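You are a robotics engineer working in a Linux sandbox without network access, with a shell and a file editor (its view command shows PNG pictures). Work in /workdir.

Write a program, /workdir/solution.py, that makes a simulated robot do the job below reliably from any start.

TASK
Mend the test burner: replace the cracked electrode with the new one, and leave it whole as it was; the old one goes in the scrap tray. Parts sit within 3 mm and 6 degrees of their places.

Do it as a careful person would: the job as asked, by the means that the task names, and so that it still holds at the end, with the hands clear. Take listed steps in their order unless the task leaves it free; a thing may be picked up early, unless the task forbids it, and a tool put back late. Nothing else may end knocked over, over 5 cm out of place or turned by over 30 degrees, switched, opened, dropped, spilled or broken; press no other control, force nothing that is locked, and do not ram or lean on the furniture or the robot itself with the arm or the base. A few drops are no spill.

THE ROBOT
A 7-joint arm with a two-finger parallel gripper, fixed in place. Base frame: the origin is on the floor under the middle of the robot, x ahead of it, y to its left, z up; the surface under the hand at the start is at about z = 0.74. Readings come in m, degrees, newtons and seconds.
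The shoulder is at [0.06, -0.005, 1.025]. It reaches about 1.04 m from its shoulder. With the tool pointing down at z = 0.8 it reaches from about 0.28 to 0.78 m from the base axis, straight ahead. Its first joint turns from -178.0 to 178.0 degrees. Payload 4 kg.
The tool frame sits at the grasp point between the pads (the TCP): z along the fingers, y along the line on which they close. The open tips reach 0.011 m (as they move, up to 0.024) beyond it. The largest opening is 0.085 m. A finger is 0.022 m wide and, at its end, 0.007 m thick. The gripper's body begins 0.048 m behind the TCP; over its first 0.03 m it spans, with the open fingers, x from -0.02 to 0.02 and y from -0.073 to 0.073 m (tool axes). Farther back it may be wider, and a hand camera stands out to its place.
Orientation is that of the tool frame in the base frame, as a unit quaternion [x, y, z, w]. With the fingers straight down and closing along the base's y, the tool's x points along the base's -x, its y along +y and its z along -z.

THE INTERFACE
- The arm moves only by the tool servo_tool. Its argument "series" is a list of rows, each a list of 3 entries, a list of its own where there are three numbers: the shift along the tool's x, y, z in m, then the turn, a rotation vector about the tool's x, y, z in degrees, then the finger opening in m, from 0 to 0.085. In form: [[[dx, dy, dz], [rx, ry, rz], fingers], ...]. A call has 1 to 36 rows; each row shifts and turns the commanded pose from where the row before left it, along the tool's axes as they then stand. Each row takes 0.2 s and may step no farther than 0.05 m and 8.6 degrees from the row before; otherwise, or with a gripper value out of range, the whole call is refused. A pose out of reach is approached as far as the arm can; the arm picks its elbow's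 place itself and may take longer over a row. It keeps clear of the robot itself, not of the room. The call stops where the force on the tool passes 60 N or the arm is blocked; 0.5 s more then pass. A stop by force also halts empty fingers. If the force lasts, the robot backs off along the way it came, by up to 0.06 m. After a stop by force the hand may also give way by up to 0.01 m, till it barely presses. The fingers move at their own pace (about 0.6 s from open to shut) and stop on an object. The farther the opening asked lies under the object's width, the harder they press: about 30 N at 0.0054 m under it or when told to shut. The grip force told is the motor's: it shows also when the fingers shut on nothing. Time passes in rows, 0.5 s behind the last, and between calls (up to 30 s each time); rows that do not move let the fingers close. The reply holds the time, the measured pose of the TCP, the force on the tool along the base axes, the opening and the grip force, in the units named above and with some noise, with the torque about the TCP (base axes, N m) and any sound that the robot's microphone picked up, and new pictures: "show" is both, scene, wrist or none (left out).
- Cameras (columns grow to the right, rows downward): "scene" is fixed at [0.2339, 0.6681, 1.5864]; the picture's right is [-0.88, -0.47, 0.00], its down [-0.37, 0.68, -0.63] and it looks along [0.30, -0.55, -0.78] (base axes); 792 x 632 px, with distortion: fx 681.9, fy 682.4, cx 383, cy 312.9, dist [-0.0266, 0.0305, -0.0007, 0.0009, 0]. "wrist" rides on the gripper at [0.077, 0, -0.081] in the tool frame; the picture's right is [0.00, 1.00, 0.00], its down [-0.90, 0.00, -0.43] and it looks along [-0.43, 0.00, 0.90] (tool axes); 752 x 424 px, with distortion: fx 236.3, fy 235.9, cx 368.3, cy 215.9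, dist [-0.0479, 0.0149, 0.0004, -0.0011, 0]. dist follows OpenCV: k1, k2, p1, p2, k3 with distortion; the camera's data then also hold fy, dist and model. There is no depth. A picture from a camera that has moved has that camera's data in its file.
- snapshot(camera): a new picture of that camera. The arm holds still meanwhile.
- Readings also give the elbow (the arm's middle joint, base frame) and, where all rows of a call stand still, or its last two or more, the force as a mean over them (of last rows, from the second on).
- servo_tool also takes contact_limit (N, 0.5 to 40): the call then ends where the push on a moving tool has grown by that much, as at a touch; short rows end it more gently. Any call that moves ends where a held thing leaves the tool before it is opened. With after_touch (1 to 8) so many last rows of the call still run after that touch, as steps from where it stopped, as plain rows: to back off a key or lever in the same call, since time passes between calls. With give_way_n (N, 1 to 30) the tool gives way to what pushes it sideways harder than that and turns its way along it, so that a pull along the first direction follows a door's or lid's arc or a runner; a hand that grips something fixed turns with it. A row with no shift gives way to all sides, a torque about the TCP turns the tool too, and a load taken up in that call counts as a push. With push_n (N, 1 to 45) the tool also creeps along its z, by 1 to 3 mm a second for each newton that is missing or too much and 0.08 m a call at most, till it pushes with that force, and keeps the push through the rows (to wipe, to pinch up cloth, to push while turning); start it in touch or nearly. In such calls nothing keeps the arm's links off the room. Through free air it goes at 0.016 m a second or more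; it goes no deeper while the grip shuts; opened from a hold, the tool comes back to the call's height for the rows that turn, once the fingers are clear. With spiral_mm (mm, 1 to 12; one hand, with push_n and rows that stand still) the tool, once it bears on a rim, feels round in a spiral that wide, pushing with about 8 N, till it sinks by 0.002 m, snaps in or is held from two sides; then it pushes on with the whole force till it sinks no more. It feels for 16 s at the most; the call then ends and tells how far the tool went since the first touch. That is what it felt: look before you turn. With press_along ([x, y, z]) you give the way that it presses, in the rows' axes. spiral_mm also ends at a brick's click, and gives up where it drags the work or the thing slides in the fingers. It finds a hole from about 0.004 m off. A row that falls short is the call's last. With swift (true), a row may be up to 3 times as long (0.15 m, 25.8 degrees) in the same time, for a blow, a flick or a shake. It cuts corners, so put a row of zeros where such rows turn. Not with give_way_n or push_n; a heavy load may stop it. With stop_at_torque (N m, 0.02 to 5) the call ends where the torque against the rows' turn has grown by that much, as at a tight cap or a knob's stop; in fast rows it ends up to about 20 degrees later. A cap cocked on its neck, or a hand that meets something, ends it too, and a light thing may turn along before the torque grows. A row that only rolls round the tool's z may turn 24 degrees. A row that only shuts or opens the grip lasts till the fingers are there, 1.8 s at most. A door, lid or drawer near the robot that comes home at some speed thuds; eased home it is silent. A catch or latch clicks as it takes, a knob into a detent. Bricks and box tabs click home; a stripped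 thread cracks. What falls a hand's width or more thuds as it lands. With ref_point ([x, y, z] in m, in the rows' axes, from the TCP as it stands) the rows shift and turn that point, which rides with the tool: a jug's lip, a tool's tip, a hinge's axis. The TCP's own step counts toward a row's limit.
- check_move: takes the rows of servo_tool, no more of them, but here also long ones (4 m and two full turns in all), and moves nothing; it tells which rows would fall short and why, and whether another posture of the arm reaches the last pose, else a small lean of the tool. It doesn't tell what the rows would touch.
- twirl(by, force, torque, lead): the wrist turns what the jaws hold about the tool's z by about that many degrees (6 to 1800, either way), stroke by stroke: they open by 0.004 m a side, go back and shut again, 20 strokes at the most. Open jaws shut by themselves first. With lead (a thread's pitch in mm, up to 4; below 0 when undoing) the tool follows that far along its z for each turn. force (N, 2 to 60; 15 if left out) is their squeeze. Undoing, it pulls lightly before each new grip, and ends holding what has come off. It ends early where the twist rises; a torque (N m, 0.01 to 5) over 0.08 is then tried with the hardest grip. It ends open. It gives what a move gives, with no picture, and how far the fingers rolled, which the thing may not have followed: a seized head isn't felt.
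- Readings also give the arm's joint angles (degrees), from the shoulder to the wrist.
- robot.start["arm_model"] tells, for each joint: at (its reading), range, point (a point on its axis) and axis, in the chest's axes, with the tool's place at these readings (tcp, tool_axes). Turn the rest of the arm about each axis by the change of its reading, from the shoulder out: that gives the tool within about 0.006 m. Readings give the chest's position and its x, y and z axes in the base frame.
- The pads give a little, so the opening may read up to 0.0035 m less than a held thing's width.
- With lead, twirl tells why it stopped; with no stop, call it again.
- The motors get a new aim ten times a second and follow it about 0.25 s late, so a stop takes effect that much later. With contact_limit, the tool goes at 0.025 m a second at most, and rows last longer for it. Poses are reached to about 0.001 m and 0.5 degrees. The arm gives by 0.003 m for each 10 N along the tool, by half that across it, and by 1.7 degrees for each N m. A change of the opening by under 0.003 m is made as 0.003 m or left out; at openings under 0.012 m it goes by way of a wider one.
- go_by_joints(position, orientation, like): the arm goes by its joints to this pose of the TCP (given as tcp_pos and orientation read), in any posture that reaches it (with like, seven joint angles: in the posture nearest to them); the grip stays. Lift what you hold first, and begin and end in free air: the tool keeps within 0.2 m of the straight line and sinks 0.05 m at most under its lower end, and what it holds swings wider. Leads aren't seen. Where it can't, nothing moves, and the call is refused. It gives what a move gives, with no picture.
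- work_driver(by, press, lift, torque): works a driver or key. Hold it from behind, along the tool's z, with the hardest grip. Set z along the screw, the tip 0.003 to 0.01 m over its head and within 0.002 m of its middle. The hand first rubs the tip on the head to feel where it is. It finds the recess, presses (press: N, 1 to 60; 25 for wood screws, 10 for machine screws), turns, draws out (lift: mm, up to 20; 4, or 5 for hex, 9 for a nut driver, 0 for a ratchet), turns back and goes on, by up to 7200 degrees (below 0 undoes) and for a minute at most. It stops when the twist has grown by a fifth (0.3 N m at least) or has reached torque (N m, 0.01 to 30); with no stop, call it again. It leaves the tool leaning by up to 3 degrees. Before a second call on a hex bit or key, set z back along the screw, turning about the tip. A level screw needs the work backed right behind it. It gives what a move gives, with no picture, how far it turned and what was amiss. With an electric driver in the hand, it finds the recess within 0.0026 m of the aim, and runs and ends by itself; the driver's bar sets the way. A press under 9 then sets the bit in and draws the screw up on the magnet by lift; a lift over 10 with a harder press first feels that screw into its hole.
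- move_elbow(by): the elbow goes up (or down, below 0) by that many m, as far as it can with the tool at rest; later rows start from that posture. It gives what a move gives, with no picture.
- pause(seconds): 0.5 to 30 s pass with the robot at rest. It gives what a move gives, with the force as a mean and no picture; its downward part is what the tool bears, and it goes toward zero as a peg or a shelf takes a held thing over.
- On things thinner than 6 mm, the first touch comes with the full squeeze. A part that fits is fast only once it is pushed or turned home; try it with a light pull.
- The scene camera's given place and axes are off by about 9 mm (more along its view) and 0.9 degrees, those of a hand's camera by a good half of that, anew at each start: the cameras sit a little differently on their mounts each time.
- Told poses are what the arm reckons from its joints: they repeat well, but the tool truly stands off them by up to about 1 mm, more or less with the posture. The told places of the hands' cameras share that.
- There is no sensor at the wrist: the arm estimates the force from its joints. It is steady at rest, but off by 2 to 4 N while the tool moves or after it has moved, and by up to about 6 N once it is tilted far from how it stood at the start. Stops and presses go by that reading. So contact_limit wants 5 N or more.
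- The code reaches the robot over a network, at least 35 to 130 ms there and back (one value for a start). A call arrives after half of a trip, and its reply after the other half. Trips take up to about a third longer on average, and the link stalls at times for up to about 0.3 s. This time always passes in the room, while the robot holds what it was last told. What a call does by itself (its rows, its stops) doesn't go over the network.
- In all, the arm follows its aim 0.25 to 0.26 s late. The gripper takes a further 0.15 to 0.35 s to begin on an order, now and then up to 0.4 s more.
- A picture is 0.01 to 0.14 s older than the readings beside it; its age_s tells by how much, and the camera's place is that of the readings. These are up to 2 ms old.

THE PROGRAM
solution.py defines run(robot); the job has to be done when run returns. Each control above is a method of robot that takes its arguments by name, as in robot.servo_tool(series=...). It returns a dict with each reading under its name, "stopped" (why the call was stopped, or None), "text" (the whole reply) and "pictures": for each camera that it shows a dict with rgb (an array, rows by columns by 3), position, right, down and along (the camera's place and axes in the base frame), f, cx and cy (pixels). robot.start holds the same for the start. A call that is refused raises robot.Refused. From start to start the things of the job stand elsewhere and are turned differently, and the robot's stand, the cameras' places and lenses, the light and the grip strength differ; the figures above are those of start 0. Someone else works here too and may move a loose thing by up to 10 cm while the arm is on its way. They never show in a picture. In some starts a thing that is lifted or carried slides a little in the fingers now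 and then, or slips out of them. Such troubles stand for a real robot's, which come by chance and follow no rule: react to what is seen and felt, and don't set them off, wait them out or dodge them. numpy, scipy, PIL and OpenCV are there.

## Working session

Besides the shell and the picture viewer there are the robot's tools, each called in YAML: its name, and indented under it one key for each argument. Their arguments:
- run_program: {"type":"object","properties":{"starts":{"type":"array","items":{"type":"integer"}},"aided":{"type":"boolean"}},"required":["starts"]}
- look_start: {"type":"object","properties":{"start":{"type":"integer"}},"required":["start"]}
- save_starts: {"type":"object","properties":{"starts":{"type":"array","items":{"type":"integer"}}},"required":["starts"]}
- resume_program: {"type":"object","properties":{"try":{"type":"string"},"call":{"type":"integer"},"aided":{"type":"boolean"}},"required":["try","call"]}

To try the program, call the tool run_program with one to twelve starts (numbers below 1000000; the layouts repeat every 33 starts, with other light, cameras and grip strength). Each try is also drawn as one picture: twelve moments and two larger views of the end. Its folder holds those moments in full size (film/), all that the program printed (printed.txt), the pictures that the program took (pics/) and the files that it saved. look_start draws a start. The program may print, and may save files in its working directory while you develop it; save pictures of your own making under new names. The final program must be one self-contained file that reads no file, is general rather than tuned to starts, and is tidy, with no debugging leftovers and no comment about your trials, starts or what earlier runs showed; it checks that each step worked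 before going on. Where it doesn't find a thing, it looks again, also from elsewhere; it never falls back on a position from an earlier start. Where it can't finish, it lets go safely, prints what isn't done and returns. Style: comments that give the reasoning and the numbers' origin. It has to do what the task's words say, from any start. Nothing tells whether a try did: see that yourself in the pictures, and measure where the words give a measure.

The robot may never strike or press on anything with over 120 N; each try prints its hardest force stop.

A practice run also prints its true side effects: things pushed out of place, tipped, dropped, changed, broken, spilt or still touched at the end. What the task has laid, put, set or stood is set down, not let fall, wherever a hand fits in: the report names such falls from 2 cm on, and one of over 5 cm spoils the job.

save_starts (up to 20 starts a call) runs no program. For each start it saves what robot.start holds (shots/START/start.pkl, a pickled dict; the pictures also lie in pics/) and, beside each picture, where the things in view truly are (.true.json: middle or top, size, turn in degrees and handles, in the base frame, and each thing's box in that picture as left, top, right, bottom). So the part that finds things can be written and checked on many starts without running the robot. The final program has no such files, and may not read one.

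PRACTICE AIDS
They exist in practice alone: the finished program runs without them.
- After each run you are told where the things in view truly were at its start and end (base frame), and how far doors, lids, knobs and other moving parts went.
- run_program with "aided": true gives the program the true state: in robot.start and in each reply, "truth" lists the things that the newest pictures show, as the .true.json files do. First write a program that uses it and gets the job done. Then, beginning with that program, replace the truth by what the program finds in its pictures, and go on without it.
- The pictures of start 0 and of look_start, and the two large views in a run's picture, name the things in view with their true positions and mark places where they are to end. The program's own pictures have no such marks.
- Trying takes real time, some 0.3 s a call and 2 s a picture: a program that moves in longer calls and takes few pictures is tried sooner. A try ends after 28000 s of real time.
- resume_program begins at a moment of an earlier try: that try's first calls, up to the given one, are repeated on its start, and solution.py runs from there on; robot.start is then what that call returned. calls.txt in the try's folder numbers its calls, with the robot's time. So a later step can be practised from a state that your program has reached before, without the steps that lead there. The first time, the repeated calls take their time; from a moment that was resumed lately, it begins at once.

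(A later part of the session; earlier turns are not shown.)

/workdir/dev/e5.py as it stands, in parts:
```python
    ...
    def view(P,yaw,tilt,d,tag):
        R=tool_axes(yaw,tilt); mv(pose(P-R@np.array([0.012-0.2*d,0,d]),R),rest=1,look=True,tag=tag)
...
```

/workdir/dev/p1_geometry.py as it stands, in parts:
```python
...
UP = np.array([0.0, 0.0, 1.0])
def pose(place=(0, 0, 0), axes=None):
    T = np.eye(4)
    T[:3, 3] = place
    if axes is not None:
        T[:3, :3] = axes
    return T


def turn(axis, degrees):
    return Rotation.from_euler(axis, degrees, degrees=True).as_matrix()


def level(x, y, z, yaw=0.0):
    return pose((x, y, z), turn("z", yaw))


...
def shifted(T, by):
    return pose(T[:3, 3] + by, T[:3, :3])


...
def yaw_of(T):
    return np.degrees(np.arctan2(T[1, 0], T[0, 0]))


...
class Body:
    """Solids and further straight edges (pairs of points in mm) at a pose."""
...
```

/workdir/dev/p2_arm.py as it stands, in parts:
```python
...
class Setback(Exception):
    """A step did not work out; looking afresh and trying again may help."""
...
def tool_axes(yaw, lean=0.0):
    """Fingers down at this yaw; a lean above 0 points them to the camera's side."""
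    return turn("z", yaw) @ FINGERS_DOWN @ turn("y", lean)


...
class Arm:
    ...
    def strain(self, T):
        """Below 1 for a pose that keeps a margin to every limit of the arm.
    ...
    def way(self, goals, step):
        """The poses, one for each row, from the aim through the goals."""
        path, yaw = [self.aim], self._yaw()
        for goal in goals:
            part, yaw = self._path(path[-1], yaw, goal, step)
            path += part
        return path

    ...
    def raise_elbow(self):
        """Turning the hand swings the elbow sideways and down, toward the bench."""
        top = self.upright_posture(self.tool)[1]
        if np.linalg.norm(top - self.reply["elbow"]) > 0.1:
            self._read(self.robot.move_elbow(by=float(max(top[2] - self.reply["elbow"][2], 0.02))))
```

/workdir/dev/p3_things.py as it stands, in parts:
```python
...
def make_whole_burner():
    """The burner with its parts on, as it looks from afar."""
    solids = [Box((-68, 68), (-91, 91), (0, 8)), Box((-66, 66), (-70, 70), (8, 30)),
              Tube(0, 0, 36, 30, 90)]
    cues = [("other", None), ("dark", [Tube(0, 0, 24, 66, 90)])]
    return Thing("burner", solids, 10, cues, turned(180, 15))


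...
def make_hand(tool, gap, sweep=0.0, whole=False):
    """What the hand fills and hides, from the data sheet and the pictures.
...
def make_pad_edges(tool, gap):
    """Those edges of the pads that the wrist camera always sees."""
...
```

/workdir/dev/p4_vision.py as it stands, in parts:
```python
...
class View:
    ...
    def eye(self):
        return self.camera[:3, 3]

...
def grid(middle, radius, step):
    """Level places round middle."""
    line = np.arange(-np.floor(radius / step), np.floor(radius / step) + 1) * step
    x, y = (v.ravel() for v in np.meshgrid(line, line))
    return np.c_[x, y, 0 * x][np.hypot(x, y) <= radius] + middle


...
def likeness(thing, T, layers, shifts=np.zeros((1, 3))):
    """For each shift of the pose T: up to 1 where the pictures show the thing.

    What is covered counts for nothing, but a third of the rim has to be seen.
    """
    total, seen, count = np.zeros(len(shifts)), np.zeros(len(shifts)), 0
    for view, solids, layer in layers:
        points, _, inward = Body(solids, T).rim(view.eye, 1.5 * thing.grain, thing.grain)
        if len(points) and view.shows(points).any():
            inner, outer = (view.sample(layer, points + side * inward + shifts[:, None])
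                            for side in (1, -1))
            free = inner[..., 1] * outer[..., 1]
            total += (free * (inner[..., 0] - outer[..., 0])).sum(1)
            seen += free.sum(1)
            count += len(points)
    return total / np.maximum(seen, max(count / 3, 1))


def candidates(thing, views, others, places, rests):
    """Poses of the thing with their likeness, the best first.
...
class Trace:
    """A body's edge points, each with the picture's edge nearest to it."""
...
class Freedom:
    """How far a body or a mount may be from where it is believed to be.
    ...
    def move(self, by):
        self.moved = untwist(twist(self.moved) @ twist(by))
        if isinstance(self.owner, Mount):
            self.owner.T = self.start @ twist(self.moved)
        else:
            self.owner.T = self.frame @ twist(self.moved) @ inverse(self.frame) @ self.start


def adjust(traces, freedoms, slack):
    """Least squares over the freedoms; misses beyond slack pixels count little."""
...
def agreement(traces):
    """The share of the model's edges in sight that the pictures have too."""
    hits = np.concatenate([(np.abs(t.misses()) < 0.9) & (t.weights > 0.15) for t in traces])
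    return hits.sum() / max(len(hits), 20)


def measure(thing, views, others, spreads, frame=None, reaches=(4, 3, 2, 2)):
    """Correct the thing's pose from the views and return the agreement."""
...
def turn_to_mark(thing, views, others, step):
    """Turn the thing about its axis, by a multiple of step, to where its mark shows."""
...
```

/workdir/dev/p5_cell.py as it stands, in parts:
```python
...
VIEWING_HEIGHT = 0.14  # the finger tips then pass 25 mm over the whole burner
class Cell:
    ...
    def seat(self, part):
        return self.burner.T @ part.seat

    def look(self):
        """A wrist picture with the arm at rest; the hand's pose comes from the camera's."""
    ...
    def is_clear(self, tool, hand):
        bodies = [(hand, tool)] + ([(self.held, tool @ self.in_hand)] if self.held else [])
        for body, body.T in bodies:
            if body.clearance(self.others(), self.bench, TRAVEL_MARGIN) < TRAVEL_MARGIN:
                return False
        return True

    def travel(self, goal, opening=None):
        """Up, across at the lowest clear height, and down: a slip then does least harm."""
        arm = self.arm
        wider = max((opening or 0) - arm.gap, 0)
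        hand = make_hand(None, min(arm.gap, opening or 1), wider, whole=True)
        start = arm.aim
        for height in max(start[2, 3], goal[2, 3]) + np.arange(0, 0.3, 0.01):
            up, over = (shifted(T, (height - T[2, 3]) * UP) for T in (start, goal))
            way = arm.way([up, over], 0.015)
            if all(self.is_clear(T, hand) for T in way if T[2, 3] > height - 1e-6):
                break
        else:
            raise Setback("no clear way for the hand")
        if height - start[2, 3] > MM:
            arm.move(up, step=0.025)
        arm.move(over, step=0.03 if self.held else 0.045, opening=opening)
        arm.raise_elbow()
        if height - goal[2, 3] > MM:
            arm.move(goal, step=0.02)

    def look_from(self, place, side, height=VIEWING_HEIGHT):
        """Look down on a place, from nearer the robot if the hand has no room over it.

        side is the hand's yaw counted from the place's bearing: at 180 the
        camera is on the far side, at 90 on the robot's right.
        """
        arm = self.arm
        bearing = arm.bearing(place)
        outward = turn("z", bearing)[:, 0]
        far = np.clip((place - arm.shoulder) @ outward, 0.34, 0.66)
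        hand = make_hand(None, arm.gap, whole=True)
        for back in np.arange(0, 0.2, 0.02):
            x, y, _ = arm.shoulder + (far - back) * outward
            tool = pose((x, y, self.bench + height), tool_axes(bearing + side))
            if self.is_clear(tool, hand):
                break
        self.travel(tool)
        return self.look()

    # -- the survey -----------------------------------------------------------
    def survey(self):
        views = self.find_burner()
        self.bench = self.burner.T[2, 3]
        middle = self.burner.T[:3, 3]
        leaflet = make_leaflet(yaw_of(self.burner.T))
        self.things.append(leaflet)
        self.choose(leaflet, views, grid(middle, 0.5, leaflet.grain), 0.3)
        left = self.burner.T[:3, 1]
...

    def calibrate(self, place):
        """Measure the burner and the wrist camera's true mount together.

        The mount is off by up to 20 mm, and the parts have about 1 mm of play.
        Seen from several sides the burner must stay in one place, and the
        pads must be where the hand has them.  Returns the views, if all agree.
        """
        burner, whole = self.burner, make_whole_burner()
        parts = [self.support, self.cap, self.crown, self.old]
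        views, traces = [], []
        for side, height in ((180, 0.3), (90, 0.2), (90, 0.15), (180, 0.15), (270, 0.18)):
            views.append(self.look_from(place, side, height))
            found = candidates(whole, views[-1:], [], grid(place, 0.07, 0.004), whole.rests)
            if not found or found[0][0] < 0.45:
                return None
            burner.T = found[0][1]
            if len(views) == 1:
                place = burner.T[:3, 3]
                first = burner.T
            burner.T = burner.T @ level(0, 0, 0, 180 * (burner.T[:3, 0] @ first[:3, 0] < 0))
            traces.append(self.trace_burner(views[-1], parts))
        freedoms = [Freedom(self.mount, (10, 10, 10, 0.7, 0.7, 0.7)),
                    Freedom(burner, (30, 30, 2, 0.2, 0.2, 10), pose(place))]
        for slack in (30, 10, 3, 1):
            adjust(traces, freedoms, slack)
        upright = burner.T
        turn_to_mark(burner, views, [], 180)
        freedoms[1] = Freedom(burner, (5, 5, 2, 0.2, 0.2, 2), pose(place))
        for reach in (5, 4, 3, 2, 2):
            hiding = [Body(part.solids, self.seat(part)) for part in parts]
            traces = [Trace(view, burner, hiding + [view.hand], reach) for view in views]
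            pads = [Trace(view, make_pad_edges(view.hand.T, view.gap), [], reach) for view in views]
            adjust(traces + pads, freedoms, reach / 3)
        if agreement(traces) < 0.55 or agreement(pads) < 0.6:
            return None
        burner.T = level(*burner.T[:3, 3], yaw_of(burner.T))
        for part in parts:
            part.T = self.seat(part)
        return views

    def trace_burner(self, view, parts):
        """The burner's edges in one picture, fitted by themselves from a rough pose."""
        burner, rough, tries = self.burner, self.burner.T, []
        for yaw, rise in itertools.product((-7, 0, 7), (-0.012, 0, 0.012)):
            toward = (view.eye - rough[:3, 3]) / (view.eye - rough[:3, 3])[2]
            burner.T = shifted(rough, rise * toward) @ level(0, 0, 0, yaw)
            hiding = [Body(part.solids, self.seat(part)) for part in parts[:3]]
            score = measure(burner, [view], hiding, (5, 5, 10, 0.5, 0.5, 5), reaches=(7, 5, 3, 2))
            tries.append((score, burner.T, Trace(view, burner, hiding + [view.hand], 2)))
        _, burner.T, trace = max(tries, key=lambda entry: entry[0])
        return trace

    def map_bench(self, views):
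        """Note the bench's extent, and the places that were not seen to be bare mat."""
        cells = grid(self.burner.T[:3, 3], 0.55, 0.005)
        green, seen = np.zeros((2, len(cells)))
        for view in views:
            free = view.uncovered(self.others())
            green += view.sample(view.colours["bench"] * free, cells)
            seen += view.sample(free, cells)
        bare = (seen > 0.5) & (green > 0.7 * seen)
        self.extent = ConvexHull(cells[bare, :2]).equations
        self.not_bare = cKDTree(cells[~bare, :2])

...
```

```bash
        if not self.choose(thing, views, self.places(thing, middle, radius), 0.45):
            return False
        if thing.mark:
            turn_to_mark(thing, views, self.others(thing), 2)
            measure(thing, views, self.others(thing), ON_A_TOP)
        return True

    def locate(self, thing):
        """Look for a thing where it was last, then all round the burner."""
        home = self.burner.T
        spots = [] if thing.T is None else [thing.centre()] * 2
        spots += [apply(home, (u, v, 0)) for u, v in ((0, 0), (-0.1, -0.2), (0.12, -0.25),
                                                      (-0.1, 0.2), (0.12, 0.25), (0, -0.4), (0, 0.4))]
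        thing.T = None
        for k, spot in enumerate(spots):
            sides = (120, 240) if k % 2 == 0 else (200, 90)
            views = [self.look_from(spot, side) for side in sides]
            if self.find(thing, views, spot, 0.22):
                return
        raise Lost(f"the {thing.name} was not found")
E
cat > dev/p6_job.py <<'E'


# ----------------------------------------------------------------------------
# The job
# ----------------------------------------------------------------------------
FINGER_ROOM = 0.014  # how much wider than a part the fingers open
TOUCH = 10  # N; the force reading is off by up to 4 N in motion and 6 N when tilted


def grasps(part):
    """Tool poses in the part's frame, each with a cost for being less than the best."""
    leans = (0, 10, -10, 20, -20, 30, 40, 50, 60, 70)
    options = list(itertools.product(np.arange(0, 360, part.sides), leans,
                                     (0, 4, -4, 7.5, -7.5), (0, 2.5, 5)))
    tip, poses, costs = tip_reach(part.width), [], []
    for yaw, lean, aside, shallower in options:
        poses.append(pose(part.waist * UP, tool_axes(yaw, lean))
                     @ pose((aside * MM, 0, part.depth - shallower * MM - tip)))
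        # At yaw 0 the camera is on the side of the crown's notch, which it needs to see.
        blind = max(abs(wrapped(yaw)) - 50, 0) / 25 if part.mark else 0
        costs.append(abs(lean) / 15 + abs(aside) / 4 + shallower / 2.5 + min(blind, 3))
    return np.array(poses), np.array(costs)


class Job(Cell):
    def __init__(self, robot):
        super().__init__(robot)
        self.order = [self.new, self.crown, self.cap, self.support]
        self.doubted = None  # a thing that may not be where it is believed to be

    # -- what is to be done ---------------------------------------------------
    def is_seated(self, part):
        """Within 2.3 mm and 4.5 degrees: more than the seats' play, less than the task allows."""
        if part.T is None or part is self.held:
            return False
        off = inverse(self.seat(part)) @ part.T
        yaw = wrapped(yaw_of(off), part.period) if part.period else 0
        place = apply(off, part.middle) - part.middle
        return (np.hypot(*place[:2]) < 2.3 * MM and abs(place[2]) < 2 * MM
                and tilt_of(off) < 4.5 and abs(yaw) < 4.5)

    def is_over(self, part, body, half_sizes):
        if part.T is None or body.T is None or part is self.held:
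            return False
        return np.all(np.abs(apply(inverse(body.T), part.centre())[:2]) < half_sizes)

    def is_scrapped(self):
        return self.is_over(self.old, self.tray, (0.046, 0.066))

    def next_step(self):
        """The part to move and its goals, in the order of the leaflet's steps."""
        fitted = list(itertools.takewhile(self.is_seated, self.order))
        wanted = (self.order + [None])[len(fitted)]
        for part in self.order[::-1]:
            if part is wanted:
                break
            if wanted and self.is_over(part, self.burner, (0.08, 0.08)):
                return part, self.on_bench
        if not self.is_scrapped():
            return self.old, self.in_tray
        return wanted, self.on_seat

    def work(self):
        self.survey()
        for _ in range(30):  # the job takes 8 steps if nothing goes amiss
            try:
                if self.doubted:
                    self.locate(self.doubted)
                    self.doubted = None
                part, goals = self.next_step()
                if part is None:
                    return
                self.transfer(part, goals)
            except Lost:
                raise
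            except Setback:
                self.free_hand()
        raise Setback("too many steps went amiss")

    # -- goals: lists of a cost and a pose of the part --------------------------
    def on_seat(self, part):
        """Of the turns that fit, the one that it had is preferred."""
        seat = self.seat(part)
        if part is self.crown:
            # The notch goes to where the electrode stands within its play.
            x, y, _ = apply(inverse(seat), self.new.centre())
            seat = seat @ level(0, 0, 0, np.degrees(np.arctan2(-y, -x)))
        return [(0.0 if yaw == 0 or part is self.new else 1.0, seat @ level(0, 0, 0, yaw))
                for yaw in range(0, 360, part.period or 15)]

    def in_tray(self, part):
        floor = self.tray.solids[0].high[2]
        return [(np.hypot(x, y) / 0.04, self.tray.T @ level(x, y, floor, yaw))
                for x, y in itertools.product((0, -0.022, 0.022), (0, -0.04, 0.04))
                for yaw in range(0, 360, 15)]

    def bare_place(self, part):
        """Bare mat near the burner with room for the open hand, well within reach."""
        places = grid(self.burner.T[:3, 3], 0.35, 0.01)
        room = self.not_bare.query(places[:, :2])[0]
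        for other in self.others(part):
            room = np.minimum(room, cKDTree(apply(other.T, other.wireframe)[:, :2])
                              .query(places[:, :2])[0] - 0.03 * (other is self.new))
        room -= max(np.hypot(*part.wireframe[:, :2].T).max(), 0.035)
        far = np.hypot(*(places - self.arm.shoulder)[:, :2].T)
        worth = (np.minimum(room, 0.035) - 0.1 * np.hypot(*(places - part.centre())[:, :2].T)
                 - np.maximum(np.abs(far - 0.5) - 0.14, 0))
        if room[worth.argmax()] < 0.005:
            raise Setback("no bare place on the bench")
        return places[worth.argmax()]

    def on_bench(self, part):
        place = self.bare_place(part)
        return [(0.0, level(*place, yaw_of(part.T) + yaw)) for yaw in range(0, 360, 15)]

    def laid_outward(self, part):
        """As it lies, but with its foot away from the robot: the hand can right it from there."""
        place = self.bare_place(part)
        axis = part.T[:3, 2]
        by = self.arm.bearing(place) + 180 - np.degrees(np.arctan2(axis[1], axis[0]))
        return [(abs(yaw) / 30, shifted(part.resting(turn("z", by + yaw) @ part.T[:3, :3]), place))
                for yaw in range(-45, 46, 15)]

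    # -- planning -------------------------------------------------------------
    def strain_cost(self, tools):
        """The pose and the one 40 mm over it both have to be within reach."""
        raised = tools.copy()
        raised[..., 2, 3] += 0.04
        strain = np.maximum(self.arm.strain(tools), self.arm.strain(raised))
        return np.where(strain < 1, 2 * ramp(strain, 0.6, 1) ** 2, np.inf)

    def crowding_cost(self, hand, tool, part):
        """Under 1 mm of clearance will not do; from 5 mm on more is of no use."""
        least = 5 * MM
        for rise in (0, 0.03):
            hand.T = shifted(tool, rise * UP)
            least = hand.clearance(self.others(part), self.bench, least)
            if least < MM:
                return np.inf
        return (5 - least / MM) * 0.8

    def best_goal(self, part, hand, grasp, goals, start):
        """The cost and the pose of the best goal for this grasp."""
        tools = np.array([T for _, T in goals]) @ grasp
        turning = 1 - tools[:, :3, 1] @ start[:3, 1]
        costs = np.array([cost for cost, _ in goals]) + self.strain_cost(tools) + 0.3 * turning
        best = (np.inf, None)
        for k in np.argsort(costs):
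            if costs[k] >= best[0]:
                break
            total = costs[k] + self.crowding_cost(hand, tools[k], part)
            if total < best[0]:
                best = (total, goals[k][1])
        return best

    def swept_hand(self, part):
        """All that the fingers pass through in gripping the part, but for the last 2 mm."""
        return make_hand(None, part.width + 0.004, FINGER_ROOM - 0.004, whole=True)

    def plan(self, part, goals):
        """The grasp, in the part's frame, that best serves to take it to one of the goals."""
        hand = self.swept_hand(part)
        poses, costs = grasps(part)
        costs = costs + self.strain_cost(part.T @ poses)
        poses, costs = poses[costs < np.inf], costs[costs < np.inf]
        bounds = costs + np.min([cost + self.strain_cost(T @ poses) for cost, T in goals], axis=0)
        best = (np.inf, None)
        for k in np.argsort(bounds):
            if bounds[k] >= best[0] - 0.3:
                break
            tool = part.T @ poses[k]
            total = costs[k] + self.crowding_cost(hand, tool, part)
            hand.T = tool
            if total < best[0] and hand.clearance([part], most=MM) >= MM:
                total += self.best_goal(part, hand, poses[k], goals, tool)[0]
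                if total < best[0]:
                    best = (total, poses[k])
        return best[1]

    # -- picking and placing --------------------------------------------------
    def transfer(self, part, goals):
        """Take the part to its goal, or to where it can be gripped better."""
        for goals in (goals, self.on_bench, self.laid_outward):
            grasp = self.plan(part, goals(part))
            if grasp is not None:
                break
        else:
            self.doubted = part
            raise Setback(f"no way to grip the {part.name}")
        self.doubted = part
        self.pick(part, grasp)
        self.place(part, goals)
        self.inspect(part)
        self.doubted = None

    def confirm(self, thing, view, within):
        """Measure a resting thing afresh; it may have been moved meanwhile."""
        before = thing.T
        spreads = ON_A_TOP[:5] + (0 if tilt_of(before) < 5 and not getattr(thing, "period", 1) else 6,)
        score = measure(thing, [view], self.others(thing), spreads)
        if score < 0.45 or np.linalg.norm(thing.centre() - apply(before, thing.middle)) > within:
            thing.T, self.doubted = before, thing
            raise Setback(f"the {thing.name} is not where it was")

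    def pick(self, part, grasp):
        arm = self.arm
        opening = part.width + FINGER_ROOM
        tool = part.T @ grasp
        top = apply(part.T, part.wireframe)[:, 2].max()
        tips = apply(tool, [(x, 0, tip_reach(opening)) for x in (-0.011, 0.011)])[:, 2].min()
        over = top - tips + 0.008
        self.travel(shifted(tool, (over + 0.03) * UP), opening)
        self.confirm(part, self.look(), 4 * MM)
        arm.move(shifted(part.T @ grasp, over * UP), step=0.015)
        self.confirm(part, self.look(), 1.5 * MM)
        tool = part.T @ grasp
        arm.move(shifted(tool, over * UP), step=0.005)
        if arm.move(tool, step=0.004, touch=TOUCH) and arm.tool[2, 3] > tool[2, 3] + 1.5 * MM:
            raise Setback(f"the fingers met something on the way to the {part.name}")
        arm.grip(0.0)
        if not self.grips(part):
            raise Setback(f"the fingers did not close on the {part.name}")
        self.held, self.in_hand = part, inverse(arm.tool) @ part.T
        # The pads have centred it between them.
        self.in_hand[1, 3] -= apply(self.in_hand, part.waist * UP)[1]
        self.watch_grip(self.look(), (1.5, 0.3, 0.3, 0.3, 0.7, 3))
        arm.move(shifted(arm.aim, (part.entry + 0.006) * UP), step=0.004)

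    def grips(self, part):
        """The pads give by up to 3.5 mm."""
        return -3.5 * MM < self.arm.gap - part.width < 2 * MM

    def watch_grip(self, view, spreads=(0.7, 0.3, 0.7, 0.5, 1.5, 2)):
        """Measure how the part sits in the fingers."""
        part, tool = self.held, view.hand.T
        if not self.grips(part):
            raise Setback(f"the {part.name} has left the fingers")
        frame = tool @ pose((0, 0, tip_reach(part.width) - part.depth))
        score = measure(part, [view], [], spreads, frame)
        self.in_hand = inverse(tool) @ part.T
        return score

    def place(self, part, goals):
        arm, hand = self.arm, self.swept_hand(part)
        seating = goals == self.on_seat
        over = (part.entry if seating else 0.0) + 0.005
        self.watch_grip(self.look())
        _, goal = self.best_goal(part, hand, inverse(self.in_hand), goals(part), arm.aim)
        if goal is None:
            raise Setback(f"the {part.name} cannot be set down as it is held")
        self.travel(shifted(goal @ inverse(self.in_hand), (over + 0.008) * UP))
        view = self.look()
        self.watch_grip(view)
        if seating:
            goal = self.sight_seat(view) @ goal
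        elif goals == self.in_tray:
            self.confirm(self.tray, view, 6 * MM)
        self.lower(part, goal, over, seating)
        self.release(part)

    def sight_seat(self, view):
        """How the burner stands off its known pose, as seen from this posture of the arm."""
        known = self.burner.T
        score = measure(self.burner, [view], self.others(self.burner) + [self.held],
                        (1.5, 1.5, 0.5, 0.1, 0.1, 0.4))
        seen, self.burner.T = self.burner.T, known
        return seen @ inverse(known) if score > 0.5 else np.eye(4)

    def lower(self, part, goal, over, seating):
        """Lower the part till it bears; over a seat, feel round for the way in."""
        arm = self.arm
        tool = goal @ inverse(self.in_hand)
        # The wrist camera tells least along its own view, which slants along the tool's x.
        ahead = unit(np.cross(tool[:3, 1], UP))
        shifts = [(0, 0), (1, 0), (-1, 0), (0, 1), (0, -1), (2, 0), (-2, 0),
                  (1, 1), (-1, -1), (1, -1), (-1, 1), (3, 0), (-3, 0)]
        for x, y in shifts if seating else shifts[:1]:
            aimed = shifted(tool, 1.1 * MM * (x * ahead + y * tool[:3, 1]))
            arm.move(shifted(arm.aim, max(aimed[2, 3] + over - arm.aim[2, 3], 0) * UP),
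                     shifted(aimed, over * UP), step=0.004)
            arm.move(shifted(aimed, -3 * MM * UP), step=0.0015, touch=TOUCH)
            if arm.tool[2, 3] - tool[2, 3] < (min(part.entry / 2, 0.005) if seating else 0.005):
                return
        raise Setback(f"the {part.name} did not go down into its place")

    def release(self, part):
        arm = self.arm
        part.T = arm.tool @ self.in_hand
        arm.grip(part.width + FINGER_ROOM)
        self.held = None
        top = apply(part.T, part.wireframe)[:, 2].max()
        arm.move(shifted(arm.aim, (max(top - arm.aim[2, 3], 0) + 0.045) * UP), step=0.008)

    def inspect(self, part):
        """See from two sides where the part has come to rest."""
        views = [self.look()]
        side = wrapped(lean_and_yaw(self.arm.aim[:3, :3])[1] - self.arm.bearing(part.centre()) - 180)
        height = self.arm.aim[2, 3] - self.bench
        views.append(self.look_from(part.centre(), 180 + side - 90 * np.sign(side + 1e-6), height))
        spreads = (3, 3, 2, 2, 2, 4 if part.period else 0)
        if measure(part, views, self.others(part), spreads) < 0.45:
            raise Setback(f"the {part.name} is not where it was set down")

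    def free_hand(self):
        """After a setback: set down what is still held, and draw the hand up."""
        arm, part = self.arm, self.held
        if part and self.grips(part):
            try:
                self.place(part, self.on_bench)
                return
            except Setback:
                if self.grips(part):
                    arm.move(shifted(arm.aim, -0.2 * UP), step=0.003, touch=TOUCH)
        if part:
            part.T, self.doubted = arm.tool @ self.in_hand, part
        self.held = None
        if arm.opening == 0:
            arm.grip(min(arm.gap + FINGER_ROOM, WIDEST))
        arm.move(shifted(arm.aim, max(self.bench + VIEWING_HEIGHT - arm.aim[2, 3], 0) * UP),
                 step=0.01)


def run(robot):
    job = Job(robot)
    try:
        job.work()
        print("The burner is whole again with the new electrode; the old one is in the scrap tray.")
    except Setback as reason:
        job.free_hand()
        print(f"Not done: {reason}.")
E
python3 - <<'E'
s=open('/workdir/dev/p2_arm.py').read()
s=s.replace('''def tip_reach(gap):''','''class Lost(Setback):
    """A thing was looked for everywhere in vain."""


def tip_reach(gap):''')
open('/workdir/dev/p2_arm.py','w').write(s)
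E
cat > dev/hooks.py <<'E'


# ======================= development hooks (not in the final file) =======================
import pickle, time, traceback, functools
_LOG=open('log.txt','w'); _REC=[]; _S=dict(job=None,truth={},npic=0,depth=0,t0=time.process_time())
np.set_printoptions(precision=2,suppress=True,linewidth=200)
def _say(*a):
    j=_S['job']; t=j.arm.reply['time'] if j and hasattr(j,'arm') else 0
    print(f"{t:6.1f} c{_S.get('calls',0):<3} p{len(_REC)-1:<3}",' '*_S['depth'],*a,file=_LOG,flush=True)
def _fmt(T):
    j=_S['job']
    if T is None: return 'None'
    B=j.burner.T if j.burner.T is not None else np.eye(4)
    L=inverse(B)@T
    return f"uvz={L[:3,3]*1000} yaw={yaw_of(L):.1f} tilt={tilt_of(L):.1f}"
_NAMES={'cap':'enamel cap'}
def _err(th):
    t=_S['truth'].get(_NAMES.get(th.name,th.name))
    if t is None or th.T is None: return ''
    return f" ERR={(th.centre()-t['centre'])*1000} true yaw={t['yaw']} tilt={t['tilt']}"
def _wrap(owner,name,before=None,after=None):
    f=owner[name] if isinstance(owner,dict) else getattr(owner,name)
    @functools.wraps(f)
    def g(*a,**k):
        if before: before(*a,**k)
        _S['depth']+=1
        try: r=f(*a,**k)
        except Setback as e:
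            if not getattr(e,'said',0): e.said=1; _say('SETBACK',name,e); print('setback',len(_REC)-1,e)
            raise
        finally: _S['depth']-=1
        if after: after(r,*a,**k)
        return r
    if isinstance(owner,dict): owner[name]=g
    else: setattr(owner,name,g)
def _onread(r,arm,reply):
    _S['calls']=_S.get('calls',-1)+1
    for t in reply.get('truth',[]):
        if 'centre' in t: _S['truth'][t['name']]=t
    if reply.get('stopped'): _say('stopped:',reply['stopped'][:90],reply['force'])
    for l in reply['text'].split('\n'):
        if l.split(':')[0] not in ('time','tcp_pos','orientation','force','ft_torque','finger_gap','finger_force','joint angles','elbow','chest position','chest axes','truth',"joints allow a turn about the tool's z of",'mean force','stopped') and l.strip(): _say('TEXT',l[:150])
def _onlook(v,job):
    r=dict(job.arm.reply); p=dict(r['pictures']['wrist']); p['rgb']=cv2.imencode('.png',p['rgb'])[1]; r['pictures']={'wrist':p}
    r.update(hand=v.hand.T,mount=job.mount.T,poses={t.name:t.T for t in job.things},held=job.held and job.held.name,in_hand=job.in_hand,call=_S['calls'],bench=job.bench)
    _REC.append(r); v.index=len(_REC)-1
def _onmeasure(r,thing,views,others,spreads,frame=None,reaches=None):
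    if reaches: return
    d=''
    if _S['job'].held is thing:
        H=inverse(views[0].hand.T)@thing.T; D=untwist(H@inverse(_S['job'].in_hand)); d=f" inhand waist={apply(H,thing.waist*UP)*1000} dturn={np.degrees(D[3:])} gap={views[0].gap}"
    _say('measure',thing.name,[getattr(v,'index',None) for v in views],f"{r:.2f}",_fmt(thing.T),f"moved={(thing.centre()-_S['c0'])*1000}",d,_err(thing))
_wrap(Arm,'_read',after=_onread); _wrap(Cell,'look',after=_onlook)
_wrap(globals(),'measure',before=lambda th,*a,**k:_S.update(c0=th.centre()),after=_onmeasure)
_wrap(globals(),'candidates',after=lambda r,th,views,*a:_say('candidates',th.name,[f"{s:.2f}" for s,_ in r[:6]],_fmt(r[0][1]) if r else ''))
_wrap(globals(),'turn_to_mark',after=lambda r,th,*a:_say('mark',th.name,f"{r:.2f}",_fmt(th.T)))
_wrap(Cell,'calibrate',after=lambda r,j,p:_say('calibrate',bool(r),untwist(j.mount.T)[:3]*1000,np.degrees(untwist(j.mount.T)[3:]),None if j.burner.T is None else (j.burner.T[:3,3]*1000,round(yaw_of(j.burner.T),2))))
_wrap(Cell,'choose',after=lambda r,j,th,*a:_say('choose',th.name,r,_fmt(th.T),_err(th)))
_wrap(Cell,'locate',before=lambda j,th:_say('LOCATE',th.name))
_wrap(Cell,'travel')
_wrap(Job,'transfer',before=lambda j,p,g:_say('=== TRANSFER',p.name,g.__name__,f"cpu={time.process_time()-_S['t0']:.0f}"))
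def _onplan(r,j,p,g):
    if r is None: _say('plan None'); return
    T=p.T@r; l,y=lean_and_yaw(T[:3,:3]); w=apply(inverse(r),p.waist*UP)*1000
    _say('plan',f"rel yaw={(y-j.arm.bearing(T[:3,3]))%360:.0f} lean={np.degrees(np.linalg.norm(l)):.0f} aside={-w[0]:.1f} depth={tip_reach(p.width)*1000-w[2]:.1f} strain={j.arm.strain(T):.2f}")
_wrap(Job,'plan',after=_onplan)
def _onlower(r,j,p,goal,*a): _say('lowered: off goal',(j.arm.tool@j.in_hand)[:3,3]*1000-goal[:3,3]*1000,'force',j.arm.force)
_wrap(Job,'lower',before=lambda j,p,goal,*a:_say('lower to',_fmt(goal)),after=_onlower)
for _n in ('pick','place','inspect','confirm','free_hand','work'): _wrap(Job,_n,before=lambda j,*a,_n=_n:_n!='confirm' and _say(_n))
_run=run; _init=Job.__init__
def _newinit(self,robot): _S['job']=self; _init(self,robot)
Job.__init__=_newinit
def run(robot):
    try: _run(robot)
    except Exception: print(traceback.format_exc()[-1500:]); _say(traceback.format_exc())
    _say('END',f"cpu={time.process_time()-_S['t0']:.0f}")
    pickle.dump(_REC,open('log.pkl','wb'))
E
cat > dev/build.sh <<'E'
#!/bin/bash
cd /workdir; cat dev/p1_geometry.py dev/p2_arm.py dev/p3_things.py dev/p4_vision.py dev/p5_cell.py dev/p6_job.py > final.py
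if [ "$1" = final ]; then cp final.py solution.py; else cat final.py dev/hooks.py > solution.py; fi
python3 -m py_compile solution.py && wc -l final.py
E
chmod +x dev/build.sh; dev/build.sh
```

```text
/dev/vda        252G  2.3G   79G   3% /
1434 final.py
```

run_program:
  starts: [0]
  aided: true

```text
start 0: the program ran to its end; ended at 51 s after 19 calls; force stops 0; side effects: none; picture: runs/010_start0/film.png
truly, at the start (base frame, m): new electrode middle [0.46, -0.109, 0.759], turned 10.0 degrees; flame crown middle [0.52, 0.15, 0.789], turned 180.0 degrees; enamel cap middle [0.52, 0.15, 0.807], turned -90.0 degrees; pan support middle [0.52, 0.15, 0.801], turned -90.0 degrees; cracked electrode middle [0.489, 0.15, 0.792], turned -90.0 degrees; scrap tray top [0.57, 0.45, 0.746], turned -90.0 degrees; electrode board middle [0.57, -0.05, 0.749], turned -90.0 degrees
truly, at the end (base frame, m): new electrode middle [0.46, -0.109, 0.759], turned 10.0 degrees; flame crown middle [0.52, 0.15, 0.789], turned 180.0 degrees; enamel cap middle [0.52, 0.15, 0.807], turned -90.0 degrees; pan support middle [0.52, 0.15, 0.801], turned -90.0 degrees; cracked electrode middle [0.489, 0.15, 0.792], turned -90.0 degrees; scrap tray top [0.57, 0.45, 0.746], turned -90.0 degrees; leaflet middle [0.798, 0.268, 0.873], turned -101.0 degrees; electrode board middle [0.57, -0.05, 0.749], turned -90.0 degrees
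setback 5 the arm fell short of its goal
Not done: the arm fell short of its goal.
```

```bash
cd /workdir && cat runs/010_start0/log.txt; cat runs/010_start0/calls.txt | cut -c1-200 | tail -8
```

```text
   0.0 c0   p-1   work
   0.0 c0   p-1    candidates burner ['0.80', '0.51', '0.51', '0.46', '0.44', '0.40'] uvz=[509.8 154.6 740. ] yaw=0.0 tilt=0.0
  11.0 c3   p0      candidates burner ['0.85', '0.52', '0.51', '0.49', '0.48', '0.44'] uvz=[521.8 150.6 740. ] yaw=0.0 tilt=0.0
  18.5 c6   p1      candidates burner ['0.82', '0.80', '0.65', '0.62', '0.55', '0.50'] uvz=[ -0.4   -0.76 -10.26] yaw=-0.2 tilt=0.3
  22.8 c9   p2      candidates burner ['0.80', '0.58', '0.56', '0.54', '0.53', '0.51'] uvz=[-2.31  5.71 -8.53] yaw=-0.3 tilt=0.3
  28.3 c11  p3      candidates burner ['0.84', '0.59', '0.58', '0.56', '0.54', '0.54'] uvz=[ 1.96 -2.57 -7.46] yaw=-0.3 tilt=0.2
  34.8 c14  p4      candidates burner ['0.84', '0.82', '0.68', '0.66', '0.58', '0.51'] uvz=[ 0.85  0.63 -7.47] yaw=-0.3 tilt=0.2
  34.8 c14  p4      mark burner 0.44 uvz=[0. 0. 0.] yaw=-0.0 tilt=0.0
  34.8 c14  p4     calibrate False [-0.75 -0.61  1.4 ] [-0.23 -0.04  0.61] (array([520.14, 150.4 , 746.64]), np.float64(-0.31))
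  43.3 c17  p5     candidates burner ['0.82', '0.81', '0.80', '0.79', '0.79', '0.78'] uvz=[249.79 -24.44  -6.83] yaw=75.3 tilt=0.1
  49.9 c18  p5       TEXT out of reach, approached as far as the arm can: row 7 (row 7: joint 4, 6 at its end (1 is at the shoulder); short by 0.011 m and 1.0 degrees)
  49.9 c18  p5       SETBACK travel the arm fell short of its goal
  49.9 c18  p5    free_hand
  50.8 c19  p5    END cpu=14
12 30.5 s servo_tool
13 34.0 s servo_tool
14 34.8 s servo_tool
15 38.6 s servo_tool
16 42.5 s servo_tool
17 43.3 s servo_tool
18 49.9 s servo_tool
19 50.8 s servo_tool
```

```bash
cd /workdir && python3 - <<'E'
s=open('dev/p5_cell.py').read()
a=s.index('    def travel('); b=s.index('    # -- the survey')
s=s[:a]+'''    def travel(self, goal, opening=None):
        """Up, across by the lowest clear way, and down: a slip then does least harm."""
        arm = self.arm
        wider = max((opening or 0) - arm.gap, 0)
        hand = make_hand(None, min(arm.gap, opening or 1), wider, whole=True)
        for height in min(arm.aim[2, 3], goal[2, 3]) + np.arange(0, 0.3, 0.01):
            rise, fall = (max(height - T[2, 3], 0) for T in (arm.aim, goal))
            up, over = shifted(arm.aim, rise * UP), shifted(goal, fall * UP)
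            across = arm.way([up, over], 0.015)[len(arm.way([up], 0.015)) - 1:]
            if all(self.is_clear(T, hand) for T in across):
                break
        else:
            raise Setback("no clear way for the hand")
        if rise:
            arm.move(up, step=0.025)
        arm.move(over, step=0.03 if self.held else 0.045, opening=opening)
        arm.raise_elbow()
        if fall:
            arm.move(goal, step=0.02)

    def look_from(self, place, side, height=VIEWING_HEIGHT):
        """Look down on a place, from nearer the robot if the hand cannot be over it.

        side is the hand's yaw counted from the place's bearing: at 180 the
        camera is on the far side, at 90 on the robot's right.
        """
        arm = self.arm
        bearing = arm.bearing(place)
        outward = turn("z", bearing)[:, 0]
        hand = make_hand(None, arm.gap, whole=True)
        for far in np.arange(max((place - arm.shoulder) @ outward, 0.35), 0.33, -0.02):
            x, y, _ = arm.shoulder + far * outward
            tool = pose((x, y, self.bench + height), tool_axes(bearing + side))
            if arm.strain(tool) < 0.95 and self.is_clear(tool, hand):
                break
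        self.travel(tool)
        return self.look()

'''+s[b:]
a=s.index('    def calibrate('); b=s.index('    def trace_burner')
s=s[:a]+'''    def calibrate(self, place):
        """Measure the burner and the wrist camera's true mount together.

        The mount is off by up to 20 mm, and the parts have about 1 mm of play.
        Seen from several sides the burner must stay in one place, and the
        pads must be where the hand has them.  Returns the views, if all agree.
        """
        burner, whole = self.burner, make_whole_burner()
        parts = [self.support, self.cap, self.crown, self.old]
        views, traces, rests = [], [], whole.rests
        for side, height in ((180, 0.28), (90, 0.2), (90, 0.15), (180, 0.15), (270, 0.18)):
            views.append(self.look_from(place, side, height))
            found = candidates(whole, views[-1:], [], grid(place, 0.07, 0.004), rests)
            if not found or found[0][0] < 0.45:
                return None
            trace, T = self.trace_burner(views[-1], found[0][1], parts)
            traces.append(trace)
            place, rests = np.r_[T[:2, 3], self.bench], [level(0, 0, 0, yaw_of(T))]
        burner.T = shifted(rests[0], place)
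        mount = Freedom(self.mount, (10, 10, 10, 0.7, 0.7, 0.7))
        freedom = Freedom(burner, (30, 30, 1, 0.2, 0.2, 10), pose(place))
        for slack in (30, 10, 3, 1):
            adjust(traces, [mount, freedom], slack)
        turn_to_mark(burner, views, [], 180)

        # With the fingers down, a higher camera over a higher burner looks the same,
        # but for the pads.
        def pads(reach):
            return [Trace(view, make_pad_edges(view.hand.T, view.gap), [], reach) for view in views]

        rough, up, scores = self.mount.T, views[0].told[2, :3], {}
        for rise in np.arange(-0.02, 0.021, 0.001):
            self.mount.T = shifted(rough, rise * up)
            scores[rise] = agreement(pads(2))
        rise = max(scores, key=scores.get)
        self.mount.T, burner.T = shifted(rough, rise * up), shifted(burner.T, rise * UP)
        freedoms = [Freedom(self.mount, (3, 3, 3, 0.5, 0.5, 0.5)),
                    Freedom(burner, (3, 3, 3, 0.2, 0.2, 2), pose(place))]
        for reach in (4, 3, 2, 2):
            hiding = [Body(part.solids, self.seat(part)) for part in parts]
            traces = [Trace(view, burner, hiding + [view.hand], reach) for view in views]
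            adjust(traces + pads(reach), freedoms, reach / 3)
        found, burner.T = level(*burner.T[:3, 3], yaw_of(burner.T)), burner.T
        if agreement(traces) < 0.55 or agreement(pads(2)) < 0.6:
            self.mount.T, burner.T = np.eye(4), None
            return None
        burner.T = found
        for part in parts:
            part.T = self.seat(part)
        return views

'''+s[b:]
a=s.index('    def trace_burner'); b=s.index('    def map_bench')
s=s[:a]+'''    def trace_burner(self, view, rough, parts):
        """The burner's edges in one picture, and the pose that fits them alone."""
        burner, tries = self.burner, []
        toward = (view.eye - rough[:3, 3]) / (view.eye - rough[:3, 3])[2]
        for yaw, rise in itertools.product((-6, 0, 6), (-0.012, 0, 0.012)):
            burner.T = shifted(rough, rise * toward) @ level(0, 0, 0, yaw)
            hiding = [Body(part.solids, self.seat(part)) for part in parts[:3]]
            score = measure(burner, [view], hiding, (5, 5, 10, 0.5, 0.5, 5), reaches=(7, 5, 3, 2))
            tries.append((score, Trace(view, burner, hiding + [view.hand], 2), burner.T))
        burner.T = None
        return max(tries, key=lambda entry: entry[0])[1:]

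'''+s[b:]
s=s.replace('''        found, burner.T = level(*burner.T[:3, 3], yaw_of(burner.T)), burner.T
        if agreement''','''        if agreement''').replace('''        burner.T = found
        for part in parts:''','''        burner.T = level(*burner.T[:3, 3], yaw_of(burner.T))
        for part in parts:''')
open('dev/p5_cell.py','w').write(s)
s=open('dev/p4_vision.py').read()
s=s.replace("but a third of the rim has to be seen","but half of the rim has to be seen").replace("max(count / 3, 1)","max(count / 2, 1)")
open('dev/p4_vision.py','w').write(s)
E
dev/build.sh
```

```text
1443 final.py
```

run_program:
  starts: [0]
  aided: true

```text
start 0: the program ran to its end; ended at 311 s after 119 calls; force stops 0; side effects: none; picture: runs/011_start0/film.png
truly, at the start (base frame, m): new electrode middle [0.46, -0.109, 0.759], turned 10.0 degrees; flame crown middle [0.52, 0.15, 0.789], turned 180.0 degrees; enamel cap middle [0.52, 0.15, 0.807], turned -90.0 degrees; pan support middle [0.52, 0.15, 0.801], turned -90.0 degrees; cracked electrode middle [0.489, 0.15, 0.792], turned -90.0 degrees; scrap tray top [0.57, 0.45, 0.746], turned -90.0 degrees; electrode board middle [0.57, -0.05, 0.749], turned -90.0 degrees
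truly, at the end (base frame, m): flame crown middle [0.544, 0.116, 0.788], turned 104.0 degrees; enamel cap middle [0.38, 0.16, 0.747], turned -90.0 degrees; pan support middle [0.38, 0.32, 0.771], turned -90.0 degrees; cracked electrode middle [0.489, 0.15, 0.792], turned -90.0 degrees; scrap tray top [0.57, 0.45, 0.746], turned -90.0 degrees; scrap tray middle [0.57, 0.45, 0.757], turned -90.0 degrees; leaflet middle [0.798, 0.268, 0.873], turned -101.0 degrees
setback 24 the arm was stopped: stopped in row 5: the held thing left the tool; the commanded pose is now the measured one
setback 28 the flame crown is not where it was
setback 46 the flame crown was not found
Not done: the flame crown was not found.
```

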